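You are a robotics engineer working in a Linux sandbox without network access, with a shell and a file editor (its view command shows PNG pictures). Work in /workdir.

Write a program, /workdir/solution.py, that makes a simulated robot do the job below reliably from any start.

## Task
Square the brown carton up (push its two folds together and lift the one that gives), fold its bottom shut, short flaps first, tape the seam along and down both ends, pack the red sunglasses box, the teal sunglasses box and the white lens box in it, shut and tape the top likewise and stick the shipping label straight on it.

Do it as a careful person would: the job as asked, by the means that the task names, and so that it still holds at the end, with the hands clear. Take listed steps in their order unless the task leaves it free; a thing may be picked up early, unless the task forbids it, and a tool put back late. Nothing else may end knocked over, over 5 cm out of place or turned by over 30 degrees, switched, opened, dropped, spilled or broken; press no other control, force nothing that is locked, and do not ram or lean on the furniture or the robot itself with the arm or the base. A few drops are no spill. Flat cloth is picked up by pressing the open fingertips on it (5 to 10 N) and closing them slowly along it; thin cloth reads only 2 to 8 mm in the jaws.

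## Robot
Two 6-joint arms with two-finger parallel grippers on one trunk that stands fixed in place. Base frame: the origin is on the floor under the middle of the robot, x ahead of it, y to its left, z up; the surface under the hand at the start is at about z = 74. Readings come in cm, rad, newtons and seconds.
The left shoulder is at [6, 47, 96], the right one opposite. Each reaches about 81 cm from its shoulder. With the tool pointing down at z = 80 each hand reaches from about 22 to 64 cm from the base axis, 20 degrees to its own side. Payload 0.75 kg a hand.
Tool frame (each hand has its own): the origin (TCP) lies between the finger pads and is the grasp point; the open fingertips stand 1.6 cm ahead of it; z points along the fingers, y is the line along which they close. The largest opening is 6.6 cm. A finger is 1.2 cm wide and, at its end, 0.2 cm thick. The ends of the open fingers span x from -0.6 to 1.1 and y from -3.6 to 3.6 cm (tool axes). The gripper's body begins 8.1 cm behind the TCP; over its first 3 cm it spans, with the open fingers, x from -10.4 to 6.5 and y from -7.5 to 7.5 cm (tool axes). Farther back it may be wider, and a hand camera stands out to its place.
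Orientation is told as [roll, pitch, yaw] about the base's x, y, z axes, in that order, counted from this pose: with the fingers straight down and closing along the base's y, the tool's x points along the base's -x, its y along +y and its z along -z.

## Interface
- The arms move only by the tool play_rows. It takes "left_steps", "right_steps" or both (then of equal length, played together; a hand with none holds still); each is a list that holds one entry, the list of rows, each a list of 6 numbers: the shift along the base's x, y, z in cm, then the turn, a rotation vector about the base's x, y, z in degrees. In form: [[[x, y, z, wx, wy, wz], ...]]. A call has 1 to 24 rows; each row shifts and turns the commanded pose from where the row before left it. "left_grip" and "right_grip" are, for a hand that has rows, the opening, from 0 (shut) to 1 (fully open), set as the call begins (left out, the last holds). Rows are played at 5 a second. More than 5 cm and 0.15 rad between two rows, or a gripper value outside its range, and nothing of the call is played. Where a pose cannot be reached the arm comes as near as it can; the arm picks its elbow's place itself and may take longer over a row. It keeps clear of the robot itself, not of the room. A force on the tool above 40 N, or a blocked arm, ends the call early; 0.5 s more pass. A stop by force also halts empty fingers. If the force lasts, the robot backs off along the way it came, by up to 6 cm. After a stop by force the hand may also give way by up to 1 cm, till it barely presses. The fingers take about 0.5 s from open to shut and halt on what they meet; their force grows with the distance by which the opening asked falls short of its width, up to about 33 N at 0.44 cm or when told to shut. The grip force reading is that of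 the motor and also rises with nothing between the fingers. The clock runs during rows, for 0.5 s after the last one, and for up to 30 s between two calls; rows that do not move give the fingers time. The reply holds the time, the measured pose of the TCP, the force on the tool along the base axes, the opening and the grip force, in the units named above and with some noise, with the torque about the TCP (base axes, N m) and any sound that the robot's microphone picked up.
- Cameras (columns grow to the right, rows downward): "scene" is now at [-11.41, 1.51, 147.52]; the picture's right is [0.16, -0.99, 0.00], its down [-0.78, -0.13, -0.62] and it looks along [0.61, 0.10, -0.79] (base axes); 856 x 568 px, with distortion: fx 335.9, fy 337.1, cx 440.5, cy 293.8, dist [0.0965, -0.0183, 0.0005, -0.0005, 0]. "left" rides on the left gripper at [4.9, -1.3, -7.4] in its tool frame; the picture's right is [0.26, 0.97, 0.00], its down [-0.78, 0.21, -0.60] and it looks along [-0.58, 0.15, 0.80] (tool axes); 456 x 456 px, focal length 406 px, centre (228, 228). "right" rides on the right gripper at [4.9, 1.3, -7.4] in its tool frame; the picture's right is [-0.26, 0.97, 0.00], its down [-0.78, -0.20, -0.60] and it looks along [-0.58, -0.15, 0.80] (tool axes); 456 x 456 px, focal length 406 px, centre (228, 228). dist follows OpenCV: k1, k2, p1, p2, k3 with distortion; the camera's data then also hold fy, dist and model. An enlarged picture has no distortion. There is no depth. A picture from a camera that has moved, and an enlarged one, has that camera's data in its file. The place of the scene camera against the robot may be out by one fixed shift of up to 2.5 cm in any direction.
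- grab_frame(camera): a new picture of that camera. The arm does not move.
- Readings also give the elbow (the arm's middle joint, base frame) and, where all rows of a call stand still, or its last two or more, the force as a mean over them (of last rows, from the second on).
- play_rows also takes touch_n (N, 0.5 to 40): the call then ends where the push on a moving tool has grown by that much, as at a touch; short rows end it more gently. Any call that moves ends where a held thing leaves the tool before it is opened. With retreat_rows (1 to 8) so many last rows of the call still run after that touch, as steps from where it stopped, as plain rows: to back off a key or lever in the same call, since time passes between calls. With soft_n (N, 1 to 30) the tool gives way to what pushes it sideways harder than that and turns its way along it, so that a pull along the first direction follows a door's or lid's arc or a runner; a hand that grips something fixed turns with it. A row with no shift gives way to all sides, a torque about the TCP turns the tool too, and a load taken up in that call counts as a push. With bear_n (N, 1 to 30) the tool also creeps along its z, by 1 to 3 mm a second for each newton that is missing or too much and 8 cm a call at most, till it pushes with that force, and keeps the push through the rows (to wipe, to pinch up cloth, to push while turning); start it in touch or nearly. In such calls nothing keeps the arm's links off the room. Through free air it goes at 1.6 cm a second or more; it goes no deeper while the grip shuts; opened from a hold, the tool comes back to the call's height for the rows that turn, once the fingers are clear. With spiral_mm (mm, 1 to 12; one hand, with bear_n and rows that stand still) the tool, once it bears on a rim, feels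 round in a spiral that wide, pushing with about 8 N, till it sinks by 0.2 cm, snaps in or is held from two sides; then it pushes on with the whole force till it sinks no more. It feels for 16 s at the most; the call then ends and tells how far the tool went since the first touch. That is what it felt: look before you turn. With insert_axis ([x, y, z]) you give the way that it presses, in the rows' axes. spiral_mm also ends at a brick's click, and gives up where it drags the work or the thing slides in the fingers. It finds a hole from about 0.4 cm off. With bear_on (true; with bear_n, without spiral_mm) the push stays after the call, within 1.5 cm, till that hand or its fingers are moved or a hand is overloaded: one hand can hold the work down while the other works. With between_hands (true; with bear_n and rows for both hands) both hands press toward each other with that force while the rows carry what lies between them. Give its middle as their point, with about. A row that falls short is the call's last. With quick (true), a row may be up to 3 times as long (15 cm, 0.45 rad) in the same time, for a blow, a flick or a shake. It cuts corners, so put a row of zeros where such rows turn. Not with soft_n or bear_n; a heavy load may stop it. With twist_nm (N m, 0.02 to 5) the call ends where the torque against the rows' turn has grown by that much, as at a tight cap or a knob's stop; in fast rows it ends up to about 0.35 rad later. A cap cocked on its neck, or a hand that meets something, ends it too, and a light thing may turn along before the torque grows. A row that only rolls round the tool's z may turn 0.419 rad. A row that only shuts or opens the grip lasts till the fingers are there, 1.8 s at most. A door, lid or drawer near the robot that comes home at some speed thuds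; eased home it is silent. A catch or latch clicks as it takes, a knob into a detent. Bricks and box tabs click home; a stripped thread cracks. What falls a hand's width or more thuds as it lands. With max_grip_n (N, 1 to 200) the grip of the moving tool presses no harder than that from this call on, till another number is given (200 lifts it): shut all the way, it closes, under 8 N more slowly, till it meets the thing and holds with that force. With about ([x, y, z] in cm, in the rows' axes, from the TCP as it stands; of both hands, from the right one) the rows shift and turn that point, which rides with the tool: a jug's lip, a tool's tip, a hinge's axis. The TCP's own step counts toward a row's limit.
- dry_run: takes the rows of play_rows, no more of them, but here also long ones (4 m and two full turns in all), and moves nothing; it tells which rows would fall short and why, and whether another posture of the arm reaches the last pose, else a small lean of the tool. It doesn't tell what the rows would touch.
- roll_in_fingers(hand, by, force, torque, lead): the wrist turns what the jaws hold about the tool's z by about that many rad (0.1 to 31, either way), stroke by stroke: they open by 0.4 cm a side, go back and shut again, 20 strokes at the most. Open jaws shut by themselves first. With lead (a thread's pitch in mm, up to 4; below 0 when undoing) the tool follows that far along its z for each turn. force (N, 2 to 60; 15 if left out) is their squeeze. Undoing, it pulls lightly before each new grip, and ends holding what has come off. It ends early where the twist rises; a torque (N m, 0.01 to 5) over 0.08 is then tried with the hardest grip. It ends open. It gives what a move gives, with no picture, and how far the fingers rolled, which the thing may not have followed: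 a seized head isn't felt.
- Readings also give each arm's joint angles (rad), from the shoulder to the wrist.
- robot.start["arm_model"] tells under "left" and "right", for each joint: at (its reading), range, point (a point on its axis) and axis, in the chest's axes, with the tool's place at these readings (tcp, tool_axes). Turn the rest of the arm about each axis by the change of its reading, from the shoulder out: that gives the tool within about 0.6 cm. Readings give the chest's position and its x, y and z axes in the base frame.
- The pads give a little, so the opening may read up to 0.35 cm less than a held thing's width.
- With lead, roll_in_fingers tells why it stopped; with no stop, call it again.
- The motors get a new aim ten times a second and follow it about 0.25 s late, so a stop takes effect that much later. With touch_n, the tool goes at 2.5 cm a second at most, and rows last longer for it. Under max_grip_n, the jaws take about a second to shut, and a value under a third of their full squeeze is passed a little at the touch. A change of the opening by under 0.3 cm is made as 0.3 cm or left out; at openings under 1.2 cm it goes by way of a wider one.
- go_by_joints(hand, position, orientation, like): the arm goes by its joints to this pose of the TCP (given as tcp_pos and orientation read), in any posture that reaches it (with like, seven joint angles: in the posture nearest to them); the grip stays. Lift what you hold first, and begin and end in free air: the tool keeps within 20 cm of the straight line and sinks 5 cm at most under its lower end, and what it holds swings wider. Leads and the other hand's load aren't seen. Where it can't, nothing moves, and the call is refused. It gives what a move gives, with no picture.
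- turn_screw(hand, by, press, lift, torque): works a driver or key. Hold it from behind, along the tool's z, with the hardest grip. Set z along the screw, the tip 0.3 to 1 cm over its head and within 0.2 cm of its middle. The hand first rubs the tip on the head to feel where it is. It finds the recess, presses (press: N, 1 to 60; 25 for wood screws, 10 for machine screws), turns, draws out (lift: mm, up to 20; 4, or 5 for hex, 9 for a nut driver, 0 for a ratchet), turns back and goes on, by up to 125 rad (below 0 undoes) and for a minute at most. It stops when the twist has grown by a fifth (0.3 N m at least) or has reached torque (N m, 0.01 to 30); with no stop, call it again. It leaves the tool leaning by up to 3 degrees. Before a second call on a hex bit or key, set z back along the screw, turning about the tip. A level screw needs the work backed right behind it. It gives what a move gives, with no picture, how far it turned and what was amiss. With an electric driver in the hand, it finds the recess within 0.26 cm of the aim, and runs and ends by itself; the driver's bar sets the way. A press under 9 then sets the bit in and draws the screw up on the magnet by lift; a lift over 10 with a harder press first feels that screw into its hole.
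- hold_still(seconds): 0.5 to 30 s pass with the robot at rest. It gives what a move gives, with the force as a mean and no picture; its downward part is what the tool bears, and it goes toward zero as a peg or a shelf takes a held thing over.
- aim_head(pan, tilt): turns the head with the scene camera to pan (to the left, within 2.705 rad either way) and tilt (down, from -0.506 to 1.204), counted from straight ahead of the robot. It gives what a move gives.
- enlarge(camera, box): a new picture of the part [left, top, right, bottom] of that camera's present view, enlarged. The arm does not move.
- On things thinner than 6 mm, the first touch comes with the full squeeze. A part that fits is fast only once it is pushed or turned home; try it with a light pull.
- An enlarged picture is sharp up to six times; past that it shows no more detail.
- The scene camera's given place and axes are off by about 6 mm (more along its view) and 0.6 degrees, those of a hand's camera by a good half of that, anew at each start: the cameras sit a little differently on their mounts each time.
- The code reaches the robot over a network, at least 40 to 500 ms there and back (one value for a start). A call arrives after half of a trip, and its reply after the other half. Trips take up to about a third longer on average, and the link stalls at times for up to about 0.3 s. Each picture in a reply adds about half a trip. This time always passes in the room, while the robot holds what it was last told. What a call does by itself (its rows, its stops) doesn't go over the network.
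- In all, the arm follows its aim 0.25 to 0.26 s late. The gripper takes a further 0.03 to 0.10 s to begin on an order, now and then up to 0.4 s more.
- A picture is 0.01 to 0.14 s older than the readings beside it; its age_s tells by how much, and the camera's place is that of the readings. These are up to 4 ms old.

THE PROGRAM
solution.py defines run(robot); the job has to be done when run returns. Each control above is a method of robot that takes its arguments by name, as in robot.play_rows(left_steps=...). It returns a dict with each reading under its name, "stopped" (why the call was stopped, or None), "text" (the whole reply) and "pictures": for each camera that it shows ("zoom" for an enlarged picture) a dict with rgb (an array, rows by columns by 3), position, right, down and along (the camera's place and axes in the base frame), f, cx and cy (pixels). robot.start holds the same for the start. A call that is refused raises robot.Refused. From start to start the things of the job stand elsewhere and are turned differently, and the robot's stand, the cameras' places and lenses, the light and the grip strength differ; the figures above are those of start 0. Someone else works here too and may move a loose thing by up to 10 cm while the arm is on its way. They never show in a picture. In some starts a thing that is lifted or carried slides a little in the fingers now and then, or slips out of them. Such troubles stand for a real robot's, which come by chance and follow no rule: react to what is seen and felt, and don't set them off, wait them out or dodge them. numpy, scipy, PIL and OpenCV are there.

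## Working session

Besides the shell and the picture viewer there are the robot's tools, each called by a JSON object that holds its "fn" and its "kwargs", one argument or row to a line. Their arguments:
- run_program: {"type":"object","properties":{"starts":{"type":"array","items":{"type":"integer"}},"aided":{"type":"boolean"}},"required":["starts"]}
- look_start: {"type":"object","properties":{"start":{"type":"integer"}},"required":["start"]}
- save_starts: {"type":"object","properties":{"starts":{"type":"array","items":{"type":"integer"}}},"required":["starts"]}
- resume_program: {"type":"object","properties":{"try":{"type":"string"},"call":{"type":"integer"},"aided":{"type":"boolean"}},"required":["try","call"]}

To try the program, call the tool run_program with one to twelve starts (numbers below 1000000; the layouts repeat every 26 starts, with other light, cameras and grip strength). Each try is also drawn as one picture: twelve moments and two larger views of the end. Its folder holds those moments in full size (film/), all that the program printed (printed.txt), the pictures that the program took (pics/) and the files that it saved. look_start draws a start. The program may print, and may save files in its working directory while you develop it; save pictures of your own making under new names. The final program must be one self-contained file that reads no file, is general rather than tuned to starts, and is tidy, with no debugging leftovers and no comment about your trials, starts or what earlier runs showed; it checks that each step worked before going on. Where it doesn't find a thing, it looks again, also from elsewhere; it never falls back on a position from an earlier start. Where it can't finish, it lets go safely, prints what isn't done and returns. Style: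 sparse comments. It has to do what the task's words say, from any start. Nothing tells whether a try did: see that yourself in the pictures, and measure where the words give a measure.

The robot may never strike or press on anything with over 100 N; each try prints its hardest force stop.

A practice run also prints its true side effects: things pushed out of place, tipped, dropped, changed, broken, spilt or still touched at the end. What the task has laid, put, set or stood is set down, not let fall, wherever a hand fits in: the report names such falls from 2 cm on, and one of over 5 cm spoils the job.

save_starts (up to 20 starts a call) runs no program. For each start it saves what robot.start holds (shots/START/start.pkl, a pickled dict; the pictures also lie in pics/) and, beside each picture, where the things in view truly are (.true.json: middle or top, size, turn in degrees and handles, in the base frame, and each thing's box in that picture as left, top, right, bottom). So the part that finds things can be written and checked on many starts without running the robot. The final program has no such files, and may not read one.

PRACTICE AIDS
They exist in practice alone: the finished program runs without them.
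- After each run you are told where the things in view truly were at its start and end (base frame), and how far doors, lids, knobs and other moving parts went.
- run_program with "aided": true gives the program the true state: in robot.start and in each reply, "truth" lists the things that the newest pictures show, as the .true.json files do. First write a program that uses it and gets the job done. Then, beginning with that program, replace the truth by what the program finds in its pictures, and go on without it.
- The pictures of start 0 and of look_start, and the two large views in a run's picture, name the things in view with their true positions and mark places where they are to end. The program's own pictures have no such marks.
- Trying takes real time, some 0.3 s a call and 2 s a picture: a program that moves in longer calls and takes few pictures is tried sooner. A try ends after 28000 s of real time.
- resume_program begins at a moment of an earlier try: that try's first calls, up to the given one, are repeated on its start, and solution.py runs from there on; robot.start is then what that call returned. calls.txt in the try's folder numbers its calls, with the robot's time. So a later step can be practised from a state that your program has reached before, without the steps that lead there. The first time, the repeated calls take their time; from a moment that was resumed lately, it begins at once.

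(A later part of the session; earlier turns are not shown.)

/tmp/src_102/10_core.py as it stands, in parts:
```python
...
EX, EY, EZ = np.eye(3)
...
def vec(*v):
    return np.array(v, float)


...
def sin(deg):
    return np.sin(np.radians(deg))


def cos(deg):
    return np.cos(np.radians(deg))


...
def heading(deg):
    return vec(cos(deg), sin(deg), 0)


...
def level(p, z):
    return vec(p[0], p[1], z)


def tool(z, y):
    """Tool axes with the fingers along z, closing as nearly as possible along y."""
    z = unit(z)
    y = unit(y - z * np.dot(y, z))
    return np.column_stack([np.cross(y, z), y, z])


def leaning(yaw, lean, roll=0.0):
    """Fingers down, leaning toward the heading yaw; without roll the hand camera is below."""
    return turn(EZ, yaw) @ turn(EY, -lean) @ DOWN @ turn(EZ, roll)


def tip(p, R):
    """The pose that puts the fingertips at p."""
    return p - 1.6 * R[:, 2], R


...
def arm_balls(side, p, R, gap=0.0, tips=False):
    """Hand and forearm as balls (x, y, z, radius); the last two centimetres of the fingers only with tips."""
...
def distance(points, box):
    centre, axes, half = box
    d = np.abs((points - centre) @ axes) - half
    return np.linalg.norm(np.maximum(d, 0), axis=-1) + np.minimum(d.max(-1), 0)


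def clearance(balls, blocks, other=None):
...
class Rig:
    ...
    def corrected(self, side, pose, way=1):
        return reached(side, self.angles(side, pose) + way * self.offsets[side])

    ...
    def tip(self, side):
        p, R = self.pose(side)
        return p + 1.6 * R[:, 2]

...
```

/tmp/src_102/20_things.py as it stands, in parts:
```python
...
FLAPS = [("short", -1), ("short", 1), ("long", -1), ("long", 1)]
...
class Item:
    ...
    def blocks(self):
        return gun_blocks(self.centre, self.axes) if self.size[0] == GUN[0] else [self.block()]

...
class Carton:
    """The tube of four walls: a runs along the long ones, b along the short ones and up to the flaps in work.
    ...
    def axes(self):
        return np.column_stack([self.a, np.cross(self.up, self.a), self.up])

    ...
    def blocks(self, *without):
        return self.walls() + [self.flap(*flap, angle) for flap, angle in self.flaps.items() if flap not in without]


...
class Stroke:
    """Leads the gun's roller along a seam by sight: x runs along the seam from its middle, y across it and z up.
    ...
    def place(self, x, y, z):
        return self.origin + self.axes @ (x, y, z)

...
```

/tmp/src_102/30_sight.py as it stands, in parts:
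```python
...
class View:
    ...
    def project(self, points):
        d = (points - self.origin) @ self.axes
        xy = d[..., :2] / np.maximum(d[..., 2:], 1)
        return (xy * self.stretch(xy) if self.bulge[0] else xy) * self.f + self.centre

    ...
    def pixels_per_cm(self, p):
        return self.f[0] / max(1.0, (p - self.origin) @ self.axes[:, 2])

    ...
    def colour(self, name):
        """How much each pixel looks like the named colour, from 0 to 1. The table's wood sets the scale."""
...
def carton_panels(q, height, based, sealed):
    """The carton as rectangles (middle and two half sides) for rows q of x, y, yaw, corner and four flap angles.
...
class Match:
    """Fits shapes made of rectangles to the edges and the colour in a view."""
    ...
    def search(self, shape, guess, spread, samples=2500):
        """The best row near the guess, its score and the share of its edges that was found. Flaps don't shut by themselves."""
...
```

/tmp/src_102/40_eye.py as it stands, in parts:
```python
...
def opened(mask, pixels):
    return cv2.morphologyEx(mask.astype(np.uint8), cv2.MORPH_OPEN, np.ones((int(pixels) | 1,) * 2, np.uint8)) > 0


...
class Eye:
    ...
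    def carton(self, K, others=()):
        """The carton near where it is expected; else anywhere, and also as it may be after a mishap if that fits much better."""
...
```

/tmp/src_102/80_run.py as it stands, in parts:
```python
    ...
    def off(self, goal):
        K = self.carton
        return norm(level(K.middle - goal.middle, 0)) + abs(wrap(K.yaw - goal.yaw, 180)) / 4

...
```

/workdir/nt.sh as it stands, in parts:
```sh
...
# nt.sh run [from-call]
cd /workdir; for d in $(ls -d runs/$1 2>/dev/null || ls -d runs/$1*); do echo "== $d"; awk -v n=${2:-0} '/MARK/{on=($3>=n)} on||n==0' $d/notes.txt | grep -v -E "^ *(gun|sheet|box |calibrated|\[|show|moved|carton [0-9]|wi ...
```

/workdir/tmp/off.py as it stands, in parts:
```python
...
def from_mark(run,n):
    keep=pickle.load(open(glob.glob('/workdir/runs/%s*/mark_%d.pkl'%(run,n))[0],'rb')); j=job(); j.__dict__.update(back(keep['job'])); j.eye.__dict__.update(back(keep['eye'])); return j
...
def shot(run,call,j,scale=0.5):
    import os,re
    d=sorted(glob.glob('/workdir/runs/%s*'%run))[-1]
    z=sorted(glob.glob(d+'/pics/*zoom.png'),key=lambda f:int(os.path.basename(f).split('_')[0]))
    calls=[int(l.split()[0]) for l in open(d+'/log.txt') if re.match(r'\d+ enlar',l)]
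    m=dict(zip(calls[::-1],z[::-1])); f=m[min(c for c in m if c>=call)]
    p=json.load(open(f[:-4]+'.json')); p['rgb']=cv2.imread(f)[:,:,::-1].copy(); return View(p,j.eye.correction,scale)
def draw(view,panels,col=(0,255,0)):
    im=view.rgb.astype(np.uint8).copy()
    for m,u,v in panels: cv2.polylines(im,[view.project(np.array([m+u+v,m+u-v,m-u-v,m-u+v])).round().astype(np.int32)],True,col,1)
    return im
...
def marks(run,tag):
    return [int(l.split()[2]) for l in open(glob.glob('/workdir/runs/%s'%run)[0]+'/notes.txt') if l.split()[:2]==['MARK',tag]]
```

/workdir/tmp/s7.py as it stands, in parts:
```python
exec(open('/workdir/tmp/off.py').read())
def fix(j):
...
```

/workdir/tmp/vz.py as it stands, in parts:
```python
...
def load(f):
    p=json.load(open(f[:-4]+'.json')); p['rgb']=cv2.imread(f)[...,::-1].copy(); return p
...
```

View /workdir/tmp/m.png

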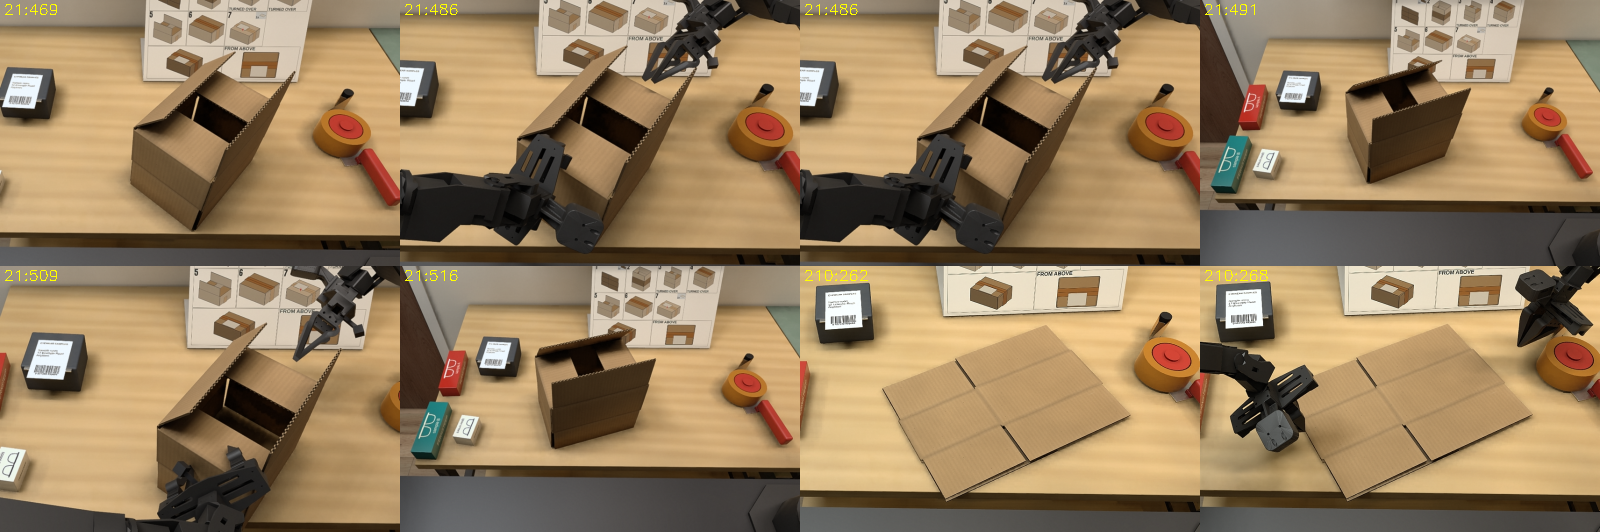

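```bash
cd /workdir && sed -n 175,300p src/40_eye.py; sed -n '/^class Carton/,/^GUN/p' src/20_things.py
```

```text
            close = self.closer(view, p, 22)
            match = SkinMatch(close, p, self.behind(close, K))
            fits = [self.fit_gun(match, p, rest) for rest in GUN_RESTS]
            score, share, gun = max(fits, key=lambda f: f[0])
            note("gun", gun.centre, round(gun.yaw, 1), gun.roll, [(round(f[0]), round(f[1], 2)) for f in fits])
            if share > 0.35 and score > 40:
                error = self.hub_error(close, gun)
                gun.centre += error * (norm(error) < 1.5)
                return gun
        return None

    def gun_held(self, hold):
        """How the gun sits in the right hand."""
        p, R = self.rig.pose("right")

        def shape(holds):
            middles, axes = gun_in_hand(holds)
            return p + middles @ R.T, R @ axes

        middle, axes = shape(hold)
        view = self.zoom(middle + axes @ (7, -1, 0), 14)
        match = GunMatch(view, middle, "red", 2, np.zeros(view.rgb.shape[:2], bool))
        seen, _, share = match.search(shape, hold, (0.8, 0.5, 5, 6))
        note("held", seen, share)
        return seen if share > 0.58 and np.abs(seen[2:]).max() < 25 else hold

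    @staticmethod
    def fit_box(match, name, guess, spread, size):
        q, score, share = match.search(lambda q: box_panels(q, size, TABLE, name != "white"), guess, spread, 600)
        return score * (1.06 if tuple(size) == BOXES[name] else 1), share, Item(q, q[2], size)

    def boxes(self, view, names, avoid, K):
        """The boxes on the table, on whichever face they lie."""
        found = {}
        before = self.shape(K)(self.row(K)[None])[0][0] if K.corner > 14 else ()
        match = Match(view, vec(45, 10, TABLE), "red", 0.4, self.arms(view), before)
        for name in names:
            x, y, z = BOXES[name]
            likeness = view.colour(name)
            match.colour = 0.4 * (2 * likeness - 1)
            fits = [self.fit_box(match, name, (p[0], p[1], 0), (x / 10, x / 10, 60), BOXES[name]) for p in self.spots(view, likeness, TABLE + 3.5, (x + y) / 2.5, avoid)]
            for _, _, item in sorted(fits, key=lambda f: -f[0])[:2]:
                close = self.closer(view, item.centre, x / 2 + 5)
                fine = Match(close, item.centre, name, 0.4, self.arms(close), before)
                fits = [self.fit_box(fine, name, (*item.centre[:2], item.yaw), (0.6, 0.6, 8), size) for size in [(x, y, z), (x, z, y)] + [(y, z, x), (z, y, x)] * (x < 10)]
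                score, share, item = max(fits, key=lambda f: f[0])
                note("box", name, item.centre, [(round(f[0]), round(f[1], 2)) for f in fits])
                if share > (0.5 if item.size[2] < 6 else 0.68) and score > 1.5 * x and item.centre[0] < self.near + 43:
                    found[name] = item
                    break
        return found

    def inside(self, view, K):
        """The boxes that are to be seen in the open carton. The glare on the long ones is not taken for the white one."""
        grid = K.middle + np.array(list(product(np.arange(-11, 11.1, 0.5), np.arange(-7.5, 7.6, 0.5), [-0.8]))) @ K.axes.T
        seen = {name: view.at(opened(view.colour(colour) > 0.5, view.pixels_per_cm(K.middle) * 0.6), grid) for name, colour in zip(BOXES, ("red", "teal", "pale"))}
        along = (grid - K.middle) @ K.a * -np.sign(K.a[1])
        seen["white"] &= along > 1.5 + percentile(along, seen["red"] | seen["teal"], 98)
        note("inside", {name: 0.25 * cells.sum() for name, cells in seen.items()})
        return {name for name, cells in seen.items() if 0.25 * cells.sum() > 5}

    # ------------------------------------------------------------ the carton

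    @staticmethod
    def shape(K):
        return lambda q: carton_panels(q, None if K.lies else K.middle[2], K.based, K.sealed)

    @staticmethod
    def row(K):
        return vec(*(K.foot if K.lies else K.middle)[:2], K.yaw, K.corner, *K.flaps.values())

    def fit_carton(self, match, K, far=1.0):
        fixed, free = K.sealed or K.lies and not K.based, not K.based and min(K.flaps.values()) < 60
        spread = (4 * far, 4 * far, 12 * far, (9 + 9 * K.lies) * far * free) + (12 * (not fixed),) * 4
        q, score, share = match.search(self.shape(K), self.row(K), spread, int(2500 * far))
        if K.lies:
            seen, share = Carton.lying(q, wrap(q[2]), max(q[3], 2), K.based), share / np.interp(q[3], [6, 14], [0.62, 1])
        else:
            seen = Carton(level(q, K.middle[2]), heading(q[2]), EZ, q[3], dict(zip(FLAPS, q[4:])))
        return score, share, seen

    def carton(self, K, others=()):
        """The carton near where it is expected; else anywhere, and also as it may be after a mishap if that fits much better."""
        view = self.zoom(K.middle, 27)
        score, share, seen = self.fit_carton(Match(view, K.middle, "brown", 0.08, self.arms(view)), K)
        note("carton", round(score), round(share, 2))
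        if share < 0.6 or norm(seen.middle - K.middle) > 8:
            view = self.zoom(vec(42, -10, TABLE + 6), 38, 0.7)
            match = Match(view, K.middle, "brown", 0.08, self.arms(view))
            fits = [self.fit_carton(match, other, 2.5) for other in (seen, *others)]
            note("wide", [(round(f[0]), round(f[1], 2)) for f in fits])
            score, share, seen = max(fits, key=lambda f: f[0] * (1.25 if f is fits[0] else 1))
        if share < 0.4:
            raise Trouble("the carton isn't to be seen")
        return seen

    def moved(self, shape, row, p, radius, colour, weight, least=1.3, farthest=99):
        """The new row of a shape that is clearly seen somewhere else than where it was, else None."""
        view, fixed = self.zoom(p, radius), [0] * (len(row) - 3)
        match = Match(view, p, colour, weight, self.arms(view))
        q, score, share = match.search(shape, row, [4, 4, 10] + fixed, 1500)
        here = match.search(shape, row, [0.2, 0.2, 0.5] + fixed, 30)[1]
        note("moved?", colour, (q - row)[:3], round(score), round(here), round(share, 2))
        clear = score > max(here, 0) + 0.3 * least * radius and norm((q - row)[:2]) < farthest
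        return tuple(q) if clear and norm((q - row)[:3] / (1, 1, 4)) > least else None

    def carton_moved(self, K, least=1.3):
        return self.moved(self.shape(K), self.row(K), K.middle, 27, "brown", 0.08, least)

    def box_moved(self, name, item):
        return self.moved(lambda q: box_panels(q, item.size, TABLE, name != "white"), vec(*item.centre[:2], item.yaw), item.centre, 16, name, 0.4, farthest=12)

    def tape_on(self, view, points, across):
        """Whether each of the points has tape on it."""
        orange = view.colour("orange")
        return np.mean([view.at(orange, np.array(points) + d * across) for d in np.linspace(-1.2, 1.2, 5)], axis=0) > 0.4
class Carton:
    """The tube of four walls: a runs along the long ones, b along the short ones and up to the flaps in work.

    It is based when the other end is taped shut."""
    LONG, WIDE, WALL, FLAP, BOARD = 12.0, 8.5, 5.1, 8.5, 0.36

    def __init__(self, middle, a, up=EZ, corner=90.0, flaps=None, based=False):
        self.middle, self.a, self.up, self.corner, self.lies = middle, a, up, corner, up[2] < 0.5
        self.based = based if self.lies else middle[2] == ON_BOTTOM
        self.b, self.yaw = turn(up, corner) @ a, azimuth(a)
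        self.flaps = flaps or dict.fromkeys(FLAPS, 0.0)

    @classmethod
    def lying(cls, foot, yaw, corner, based=False):
        """On a long wall, whose middle is at foot, with open flaps toward the robot."""
        a = heading(yaw)
        return cls(level(foot, TABLE + cls.BOARD) + cls.WIDE * (cos(corner) * a + sin(corner) * EZ), a, heading(yaw - 90), corner, None, based)

    @property
    def foot(self):
        return level(self.middle - self.WIDE * self.b, TABLE)

    @property
    def sealed(self):
        return all(angle == 90 for angle in self.flaps.values())

    @property
    def axes(self):
        return np.column_stack([self.a, np.cross(self.up, self.a), self.up])

    @property
    def top(self):
        return self.middle + (self.WALL + self.BOARD) * self.up

    def hinge(self, kind, k):
        """The middle of a flap's crease, the way into the carton from there and half the crease."""
        if kind == "short":
            centre = self.middle + k * self.LONG * self.a + (self.WALL - self.BOARD) * self.up
            return centre, k * np.cross(self.up, self.b), self.WIDE * self.b
        return self.middle + k * self.WIDE * self.b + self.WALL * self.up, -k * np.cross(self.up, self.a), self.LONG * self.a

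    def on_flap(self, kind, k, angle, out, along=0.0):
        """A point on the outer face of a flap that is folded in by this angle."""
        H, u, half = self.hinge(kind, k)
        s, c = sin(angle), cos(angle)
        return H + along * unit(half) + out * (s * u + c * self.up) + self.BOARD * (s * self.up - c * u)

    def flap(self, kind, k, angle):
        H, u, half = self.hinge(kind, k)
        d = sin(angle) * u + cos(angle) * self.up
        axes = np.column_stack([unit(half), d, np.cross(unit(half), d)])
        return block(H + d * self.FLAP / 2, axes, (2 * norm(half), self.FLAP, 0.7))

    def walls(self):
        found = []
        for flap in FLAPS:
            H, u, half = self.hinge(*flap)
            height = 2 * self.WALL + self.FLAP
            found.append(block(H - self.up * height / 2, np.column_stack([unit(half), self.up, u]), (2 * norm(half), height, 0.7)))
        return found

    def blocks(self, *without):
        return self.walls() + [self.flap(*flap, angle) for flap, angle in self.flaps.items() if flap not in without]


GUN, GUN_HANDLE = (30.7, 12.5, 5.8), (12.2, 2.3, 3.2)
```

```bash
cd /workdir && cat > tmp/c1.py <<'EOF'
exec(open('/workdir/tmp/off.py').read())
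import re
np.set_printoptions(precision=2)
for st in (1,3,5,6,9,10,11,12,28,30,33):
    run='102_start%d'%st
    L=open('/workdir/runs/%s/notes.txt'%run).read().splitlines()
    cal=[l for l in L if 'calibrated' in l][:2]
    look=[l for l in L if 'LOOK' in l]
    print(st,'|'.join(re.sub(r' +',' ',c.split('[')[1][:38])+c.split(']')[1]+c.split('[')[-1] for c in cal), re.sub(r' +',' ',look[0].split('lies')[1])[:14], look[0].split('truth')[1][:14])
keep=pickle.load(open('/workdir/runs/102_start10/mark_259.pkl','rb'))
j=from_mark('102_start10',259); j.rig.offsets=keep['offsets']
R=leaning(j.carton.yaw+180,23); K=j.carton
for side,p,R in (('right',vec(53.2,-40.4,75.1),R),('left',vec(33.3,0.2,74.0),leaning(K.yaw-20,32,75))):
    q,S=j.rig.corrected(side,tip(p,R)); print(side,q+1.6*S[:,2])
    print(clearance(arm_balls(side,q,S),j.items['gun'].blocks()), [distance(b[:3],x).round(1)-b[3] for b in arm_balls(side,q,S)[20:21] for x in j.items['gun'].blocks()])
EOF
python3 tmp/c1.py; grep -E "^ *(reach|gap|moved\? (red|teal|white)|TROUBLE)" runs/102_start{6,10,12,28,3}/notes.txt | sed 's/runs.102_//; s/notes.txt: *//; s/  */ /g' | grep -B4 "isn't where" | cut -c1-100
```

```text
1  1.35 0.8 0.5 0.2 -0.23 0.34 -0 28 0.05 [ 0.04 -0.09 0.04 -0.09]| 1.44 0.86 0.48 0.16 -0.07 0.37 0 28 0.06 [0.1  0.090.1  0.09]  [ 35.2 -12.8   [34.7, -12.3,
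3 -0.21 -0.82 0.91 -0.58 0.03 -0.2 -1 26 0.05 [ 0.06 -0.03 0.06 -0.03]|-0.13 -0.74 0.89 -0.64 0.19 -0.18 -1 26 0.05 [0.08 0.130.08 0.13]  [ 36.7 -19.7   [36.1, -19.7,
5  0.53 -1.81 0.32 0.24 -0.01 0.42 1 27 0.06 [ 0.01 -0.03 0.01 -0.03]| 0.68 -1.8 0.28 0.23 0.17 0.42 1 27 0.07 [0.04 0.130.04 0.13]  [ 51. -6.6 -8  [49.9, -6.0, 
6 -1.68 0.95 0.91 -0. -0.2 0.36 -0 28 0.05 [ 0.05 -0.13 0.05 -0.13]|-1.59 1. 0.9 -0.07 0.01 0.42 -0 28 0.05 [0.14 0.160.14 0.16]  [ 34.3 -7.5 -  [33.7, -7.3, 
9  0.03 0.27 0.17 0.19 -0.14 0.49 0 27 0.05 [-0.02 -0.07-0.02 -0.07]| 0.03 0.28 0.15 0.17 -0.09 0.53 0 27 0.05 [0.05 0.010.05 0.01]  [ 32.8 -13.3   [32.8, -13.4,
10  1.34 -1.2 0.52 0.29 0.09 0.96 0 26 0.08 [ 0.11 -0.09 0.11 -0.09]  [ 43.4 -16.8   [41.5, -16.8,
11 -0.54 -1.06 0.84 0.37 -0.24 -0.57 -3 26 0.06 [ 0.07 -0.09 0.07 -0.09]|-0.32 -0.95 0.8 0.26 0.13 -0.53 -3 26 0.07 [0.14 0.340.14 0.34]  [ 53.4 -17.3   [52.0, -16.3,
12  1.21 -0.43 0.47 0.72 -0.17 0.17 0 26 0.05 [-0.02 -0.08-0.02 -0.08]| 1.3 -0.4 0.48 0.7 -0.03 0.18 0 26 0.05 [0.03 0.090.03 0.09]  [ 42.1 -20.7   [42.9, -26.6,
28  0.73 0.97 0.75 -0.03 -0.09 0.67 -0 24 0.07 [ 0.18 -0.13 0.18 -0.13]| 0.87 1.16 0.54 -0.26 0.25 0.84 -0 24 0.08 [0.17 0.1 0.17 0.1 ]  [ 53.2 -18.6   [51.6, -19.3,
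30 -1.21 0.84 -0.02 -0.12 0.13 0.84 -0 26 0.05 [-0.   -0.05-0.   -0.05]|-0.87 0.95 0.01 -0.26 0.69 0.93 -0 26 0.05 [0.15 0.360.15 0.36]  [ 41.1 -23. -  [40.5, -23.2,
33  0.53 -0.73 2.03 0.45 -0.48 0.76 0 23 0.07 [ 0.07 -0.12 0.07 -0.12]| 0.7 -0.63 2.01 0.37 -0.25 0.78 0 23 0.07 [0.1  0.090.1  0.09]  [ 46. -9.8 -1  [45.2, -9.2, 
right [ 53.93 -40.81  74.99]
1.0136199668293047 [10.700000000000001, 1.0000000000000002, 4.3999999999999995]
left [34.37 -0.56 75.79]
3.9919105185693127 [62.39999999999999, 55.099999999999994, 62.3]
start6/moved? teal [0.03 0.25 1.86] 36 33 0.87
start6/gap teal 5.29
start6/reach [ 0.15 -0.09 0.37]
start6/moved? white [ 9.46 -1.62 -2.4 ] 26 -7 0.76
start6/TROUBLE 788 the white box isn't where it was
--
start10/moved? red [-0.03 0.11 0.76] 39 38 0.81
start10/gap red 5.33
start10/reach [0.18 0.16 0.91]
start10/moved? white [ 3.9 11.2 -9.74] 13 1 0.36
start10/TROUBLE 156 the white box isn't where it was
--
start12/reach [-0.37 0.05 -0.04]
start12/gap gun 2.17
start12/reach [ 0.59 -0.24 2.09]
start12/moved? red [ 3.21 -4.42 0.86] 37 22 0.59
start12/TROUBLE 911 the red box isn't where it was
--
start12/reach [-0.45 -0.09 -0.08]
start12/gap gun 2.17
start28/reach [-0.04 -0.01 -0.04]
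start28/moved? red [-7.9 -5.83 -0.02] 68 22 0.81
start28/TROUBLE 96 the red box isn't where it was
--
start3/reach [ 0.24 -0.32 2.54]
start3/reach [ 0.5 -0.46 2.6 ]
start3/reach [ 0.3 -0.49 2.61]
start3/reach [ 0.42 -0.33 2.7 ]
start3/TROUBLE 119 the teal box isn't where it was
```

```bash
cd /workdir && sed -n '/^class Match/,/^class SkinMatch/p' src/30_sight.py | head -95; sed -n '/^def carton_panels/,/^def /p' src/*.py | head -40
cat > tmp/h1.py <<'EOF'
exec(open('/workdir/tmp/off.py').read())
import re
for st in (3,5,6,9,11,12,28,30,33):
    run='102_start%d'%st
    L=[l for l in open('/workdir/runs/%s/log.txt'%run) if l[0].isdigit()]
    holds=[int(l.split()[0]) for a,l,b in zip(L,L[1:],L[2:]) if "'left_grip': 0.45" in l and "'left_grip': 0.61" in a and 'enlar' in b]
    ms=marks(run,'tape')
    for h in holds:
        m=max(x for x in ms if x<h); j=from_mark(run,m); K=j.carton
        look=[l for l in open('/workdir/runs/%s/notes.txt'%run) if 'LOOK' in l and m<int(l.split()[1])<h][0]
        row=np.array(look.split('[')[1].split(']')[0].split(),float)
        K=Carton(level(row,K.middle[2]),heading(row[2]),EZ,row[3],dict(zip(FLAPS,row[4:])))
        v=shot(run,h+1,j)
        dark=ndimage.binary_dilation(opened(v.colour('black')>0.5,5),iterations=3)
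        tipp=np.array(re.search(r'tip\[(.*?)\]',L[h-1]).group(1).split(),float)
        yy,xx=np.mgrid[:dark.shape[0],:dark.shape[1]]; u=v.project(tipp)
        mask=dark&(xx<u[0]+3*v.pixels_per_cm(tipp))&(yy>u[1]-12*v.pixels_per_cm(tipp))
        match=Match(v,K.middle,'brown',0.08,mask); out=[]
        for l in ((90,90),(48,90),(90,48)):
            r=np.r_[row[:4],90,90,l]
            shape=lambda q:carton_panels(q,K.middle[2],K.based,False)
            q,s,sh=match.search(shape,r,(0.8,0.8,2,0,0,0,6*(l[0]<90),6*(l[1]<90)),200); out.append(round(s))
        print(st,h,row[6:],out,flush=True)
EOF
python3 tmp/h1.py
```

```text
class Match:
    """Fits shapes made of rectangles to the edges and the colour in a view."""
    ALONG = np.linspace(-0.84, 0.84, 6)
    SPOTS = np.vstack([np.c_[np.full(6, k), t] for t in [ALONG] for k in (-1, 1)] + [np.c_[t, np.full(6, k)] for t in [ALONG] for k in (-1, 1)]
                      + [list(product((-0.7, 0, 0.7), repeat=2))])

    def __init__(self, view, near, colour, weight, hidden, before=()):
        middle, _, half = STAND[0]
        self.view, self.cm = view, view.pixels_per_cm(near)
        self.before = np.reshape([(middle + half * EZ, half * EX, half * EY), *before], (1, -1, 3, 3))
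        self.open = ~hidden
        self.colour = weight * (2 * view.colour(colour) - 1)
        sharp = view.edges(1.4 * self.cm)
        self.levels = []
        for reach in (1.0, 0.45, 0.14):
            disc = cv2.getStructuringElement(cv2.MORPH_ELLIPSE, (2 * int(0.7 * reach * self.cm) + 1,) * 2)
            self.levels.append(np.array([blur(cv2.dilate(e, disc), 0.6 * reach * self.cm) for e in sharp]))

    def score(self, shape, q, level):
        """For each row of q: the length of edge that is found, less what is missing, plus the area in the right colour; and the share found."""
        panels, weights = shape(q)
        view, n = self.view, len(q)
        points = panels[:, :, None, 0] + self.SPOTS @ panels[:, :, 1:]
        frames = np.concatenate([panels, np.repeat(self.before, n, 0)], 1) - [view.origin, 0 * EZ, 0 * EZ]
        duals = np.linalg.inv(frames + 1e-4 * np.eye(3)).transpose(0, 2, 3, 1).reshape(n, 3, -1)
        depth, u, v = np.split((points.reshape(n, -1, 3) - view.origin).astype(np.float32) @ duals.astype(np.float32), 3, axis=2)
        behind = ((depth > 1.009) & (np.maximum(np.abs(u), np.abs(v)) < depth)).any(2).reshape(points.shape[:3])
        rows, columns, inside = view.index(points)
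        seen = inside & ~behind & self.open[rows, columns]
        sides = (view.project(panels[:, :, :1] + panels[:, :, 1:]) - view.project(panels[:, :, :1] - panels[:, :, 1:])) / self.cm
        area = np.abs(sides[..., 0, 0] * sides[..., 1, 1] - sides[..., 0, 1] * sides[..., 1, 0])
        sides = sides[:, :, [1, 1, 0, 0]]
        lengths = np.linalg.norm(sides, axis=3)
        lengths *= weights[:, :4] * (0.5 + 0.5 * ramp(area / (lengths.max(2) + 1e-6), 0, 0.9))[..., None]
        bins = np.rint(np.arctan2(sides[..., 1], sides[..., 0]) * 12 / np.pi).astype(int) % 12
        share = np.repeat(lengths / 6, 6, 2) * seen[..., :24]
        found = (self.levels[level][np.repeat(bins, 6, 2), rows[..., :24], columns[..., :24]] * share).sum((1, 2))
        coloured = ((self.colour[rows[..., 24:], columns[..., 24:]] * seen[..., 24:]).mean(2) * area) @ weights[:, 4]
        return found - 0.25 * share.sum((1, 2)) + coloured, found / (share.sum((1, 2)) + 1)

    def search(self, shape, guess, spread, samples=2500):
        """The best row near the guess, its score and the share of its edges that was found. Flaps don't shut by themselves."""
        dice, guess, spread = np.random.default_rng(0), vec(*guess), vec(*spread)
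        n, step = len(guess), vec(1, 1, 4, 5, 8, 8, 8, 8)[:len(guess)] * (spread > 0)

        def rate(q, level):
            doubt = np.log1p((((q - guess) / (spread + 1e-9)) ** 2)).sum(1) + np.maximum(q - guess - 12, 0)[:, 4:].sum(1)
            return np.concatenate([self.score(shape, q[i:i + 150], level)[0] for i in range(0, len(q), 150)]) - 1.5 * doubt

        def improve(q, level, size, count):
            trials = q[:, None] + size * step * dice.normal(size=(len(q), count, n)) * (dice.random((len(q), count, n)) < 0.5)
            trials[:, 0] = q
            return trials[np.arange(len(q)), rate(trials.reshape(-1, n), level).reshape(len(q), -1).argmax(1)]

        def sweep(q, level):
            for i in np.flatnonzero(spread[4:]) + 4:
                trials = np.repeat(q[:, None], 27, 1)
                trials[:, 1:, i] = np.arange(-20, 106, 5)
                q = trials[np.arange(len(q)), rate(trials.reshape(-1, n), level).reshape(len(q), -1).argmax(1)]
            return q

        def best(q, level, count):
            kept = []
            for row in q[np.argsort(-rate(q, level))[:200]]:
                if len(kept) < count and all((np.abs(row - k) > 1.2 * step + 1e-6).any() for k in kept):
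                    kept.append(row)
            return np.array(kept)

        q = guess + dice.uniform(-1, 1, (samples, n)) * spread * (np.arange(n) < 4) * np.linspace(0.3, 3, samples)[:, None] ** [1, 1, 0.6, 0.6, 0, 0, 0, 0][:n]
        q = best(q, 0, 8)
        for level, size, count in ((0, 1.2, 8), (0, 0.8, 5), (1, 0.5, 3), (1, 0.35, 2), (2, 0.2, 1), (2, 0.12, 1)):
            for _ in range(3):
                q = improve(q, level, size, 30)
            q = best(sweep(q, level) if size in (1.2, 0.5) else q, level, count)
        score, share = self.score(shape, q, 2)
        return q[0], score[0], share[0]


def ring(x, y, z, radius, count):
    return [(vec(x, y, z) + radius * heading(t), 3.14 * radius / count * heading(t + 90)) for t in np.linspace(0, 360, count, False)]


class GunMatch(Match):
    """Fits the rims of the roll, its hub and the roller, and the edge of the tape between them. A shape gives the gun's middle and axes."""
    PIECES = np.array(ring(3.8, 1, -2.4, 5.35, 32) + ring(3.8, 1, 2.4, 5.35, 32) + ring(3.8, 1, 2.4, 3.75, 24) + 2 * ring(14.2, -5.1, 2.5, 1.3, 12)
                      + [(p, vec(0.4, -0.8, 0)) for p in np.linspace((9.2, 2.1, 2.4), (12.8, -5.2, 2.4), 8)])
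    HUB = np.array(ring(3.8, 1, 2.4, 2.6, 12))[:, 0]

    def score(self, shape, q, level):
        middles, axes = shape(q)
        points, ways = np.einsum("nij,pkj->knpi", axes, self.PIECES)
        points += middles[:, None]
        rows, columns, seen = self.view.index(points)
        seen[:, :32] &= (np.cross(ways[:, :32], axes[:, None, :, 2]) * (self.view.origin - points[:, :32])).sum(2) > 0
        d = self.view.project(points + ways) - self.view.project(points - ways)
def carton_panels(q, height, based, sealed):
    """The carton as rectangles (middle and two half sides) for rows q of x, y, yaw, corner and four flap angles.

    It lies on a long wall if height is None. A rectangle's four edges and its colour get weights; shared edges count once."""
    a, corner, K = headings(q[:, 2]), q[:, 3:4], Carton
    up = headings(q[:, 2] - 90) if height is None else np.tile(EZ, (len(q), 1))
    b = cos(corner) * a + sin(corner) * np.cross(up, a)
    middle = np.c_[q[:, :2], np.full(len(q), height or TABLE + K.BOARD)] + (height is None) * K.WIDE * b
    panels, weights = [], []
    for i, (kind, k) in enumerate(FLAPS):
        short = kind == "short"
        u = k * np.cross(up, b) if short else -k * np.cross(up, a)
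        wall, half = middle + k * (K.LONG * a if short else K.WIDE * b) - 0.2 * u, (K.WIDE * b if short else K.LONG * a)
        high, t = K.WALL - short * K.BOARD, q[:, 4 + i:5 + i]
        d = sin(t) * u + cos(t) * up
        panels.append((wall, half, high * up))
        weights.append((short, short, 0.7, 0 if sealed else 0.7, 1))
        if not sealed:
            panels.append((wall + (high + 0.2 * sin(t)) * up + K.FLAP / 2 * d, half, K.FLAP / 2 * d))
            weights.append((0.7, 0.7, 0, 1.3, 1))
        if not based:
            panels.append((wall - (high + K.FLAP / 2) * up, half, K.FLAP / 2 * up))
            weights.append((short, short, 1, 0, 1))
    if sealed:
        panels.append((middle + (K.WALL + 0.3) * up, (K.LONG + 0.2) * a, (K.WIDE + 0.2) * b))
        weights.append((1.3, 1.3, 1.3, 1.3, 1))
    if based:
        panels.append((middle - (K.WALL + 0.2) * up, K.LONG * a, K.WIDE * b))
        weights.append((0, 0, 0, 0, 1))
    return np.transpose(panels, (2, 0, 1, 3)), np.array(weights, float)


def box_panels(q, size, floor, sides=1):
3 444 [54.5 52.5] [44, 44, 53]
3 481 [52.2 55.1] [85, 96, 99]
3 622 [52.8 43.1] [80, 84, 95]
3 782 [52.2 45. ] [-5, -2, -11]
3 912 [52.8 45.8] [43, 37, 54]
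5 457 [40.8 54.1] [120, 109, 103]
5 602 [90. 90.] [74, 79, 91]
5 1111 [51.1 53.1] [111, 100, 93]
6 373 [52.  55.3] [105, 101, 99]
6 501 [90. 90.] [77, 77, 77]
6 963 [48.7 53.3] [109, 94, 90]
9 399 [53.5 54.2] [114, 109, 94]
9 539 [90. 90.] [82, 89, 91]
9 977 [51.  55.1] [110, 97, 94]
11 430 [46.  51.3] [117, 100, 95]
11 897 [53.  54.9] [105, 88, 87]
12 436 [54.8 51.6] [120, 104, 104]
12 570 [90. 90.] [79, 79, 90]
12 702 [90. 90.] [74, 73, 91]
12 1212 [54.9 52.6] [107, 91, 87]
28 434 [46.5 52.2] [117, 104, 105]
28 881 [54.  53.3] [112, 92, 93]
30 404 [53.5 53. ] [104, 106, 85]
30 536 [90. 90.] [73, 79, 80]
30 981 [52.  55.6] [106, 90, 81]
33 379 [55.  52.5] [104, 92, 89]
33 513 [90. 90.] [67, 72, 71]
33 961 [53.4 54.1] [108, 85, 89]
```

```bash
cd /workdir && cat > tmp/h2.py <<'EOF'
exec(open('/workdir/tmp/off.py').read())
import re
ims=[]
for st,h in ((3,444),(3,481),(3,622),(3,782),(12,436),(30,404),(6,373),(9,399)):
    run='102_start%d'%st
    L=[l for l in open('/workdir/runs/%s/log.txt'%run) if l[0].isdigit()]
    m=max(x for x in marks(run,'tape') if x<h); j=from_mark(run,m); K=j.carton
    j.rig.offsets=pickle.load(open('/workdir/runs/%s/mark_%d.pkl'%(run,m),'rb'))['offsets']
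    look=[l for l in open('/workdir/runs/%s/notes.txt'%run) if 'LOOK' in l and m<int(l.split()[1])<h][0]
    row=np.array(look.split('[')[1].split(']')[0].split(),float)
    K=Carton(level(row,K.middle[2]),heading(row[2]),EZ,row[3],dict(zip(FLAPS,(90.,)*4)))
    v=shot(run,h+1,j,1.0); S=Stroke(j.eye,K); way,across,_=S.axes.T
    im=draw(v,carton_panels(Eye.row(K)[None],K.middle[2],K.based,True)[0][0][-1:])
    tips=[np.array(re.search(r'tip\[(.*?)\]',L[i-1]).group(1).split(),float) for i in (h-2,h-1,h)]
    R=tool(-cos(20)*EZ-sin(20)*way,across); out=[]
    for t in tips:
        p,Q=j.rig.corrected('left',tip(t,R)); p=p+1.6*Q[:,2]; out.append(((p-S.origin)@S.axes).round(1))
    for k in (-1,1): cv2.circle(im,tuple(v.project(p+1.5*k*across).round().astype(int)),4,(255,0,0),-1)
    cv2.line(im,*[tuple(v.project(S.place(x,0,0)).round().astype(int)) for x in (-12,12)],(0,255,255),1)
    print(st,h,out,j.rig.offsets['left'])
    c=v.project(S.place(1,0,0)).astype(int); r=int(14*v.pixels_per_cm(S.origin)); ims.append(cv2.resize(im[max(0,c[1]-r):c[1]+r,c[0]-r:c[0]+r],(400,400),interpolation=cv2.INTER_AREA))
cv2.imwrite('/workdir/tmp/m.png',np.vstack([np.hstack(ims[:4]),np.hstack(ims[4:])])[:,:,::-1])
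EOF
python3 tmp/h2.py
```

```text
3 444 [array([ 6.9, -0.2,  3. ]), array([ 6.7, -0.2,  1. ]), array([ 6.5,  0.2, -0. ])] [-1.2  0.3 -0.3  2.1 -2.4  0. ]
3 481 [array([6.4, 0.3, 5.4]), array([6.3, 0.4, 3.6]), array([6.2, 0.5, 1.8])] [-1.2  0.3 -0.3  2.1 -2.4  0. ]
3 622 [array([ 6.3, -0. ,  5.6]), array([6.3, 0. , 3.9]), array([ 6.2, -0. ,  1.9])] [-1.2  0.3 -0.3  2.1 -2.4  0. ]
3 782 [array([ 6.8, -0.2,  5.8]), array([6.3, 0.1, 3.9]), array([ 6.2, -0. ,  1.6])] [-1.2  0.3 -0.3  2.1 -2.4  0. ]
12 436 [array([7. , 0. , 2.6]), array([6.9, 0.1, 1.1]), array([ 6.8,  0.4, -0.2])] [ 0.3  0.1  0.  -0.5 -0.3 -0.2]
30 404 [array([ 6.8, -0.2,  1.9]), array([ 6.8, -0.2, -0. ]), array([ 6.7,  0.1, -0.1])] [-0.6  0.4 -0.7  3.2  1.9  0.1]
6 373 [array([ 6.9, -0.1,  1.8]), array([ 6.9, -0.1, -0.1]), array([ 6.6,  0.2, -0.2])] [-0.9 -0.   0.   2.3  0.4  0. ]
9 399 [array([7.1, 0.1, 3.3]), array([7. , 0.2, 1.4]), array([6.8, 0.5, 0.2])] [ 0.5  0.2 -0.2 -0.3  2.4  0.1]
```

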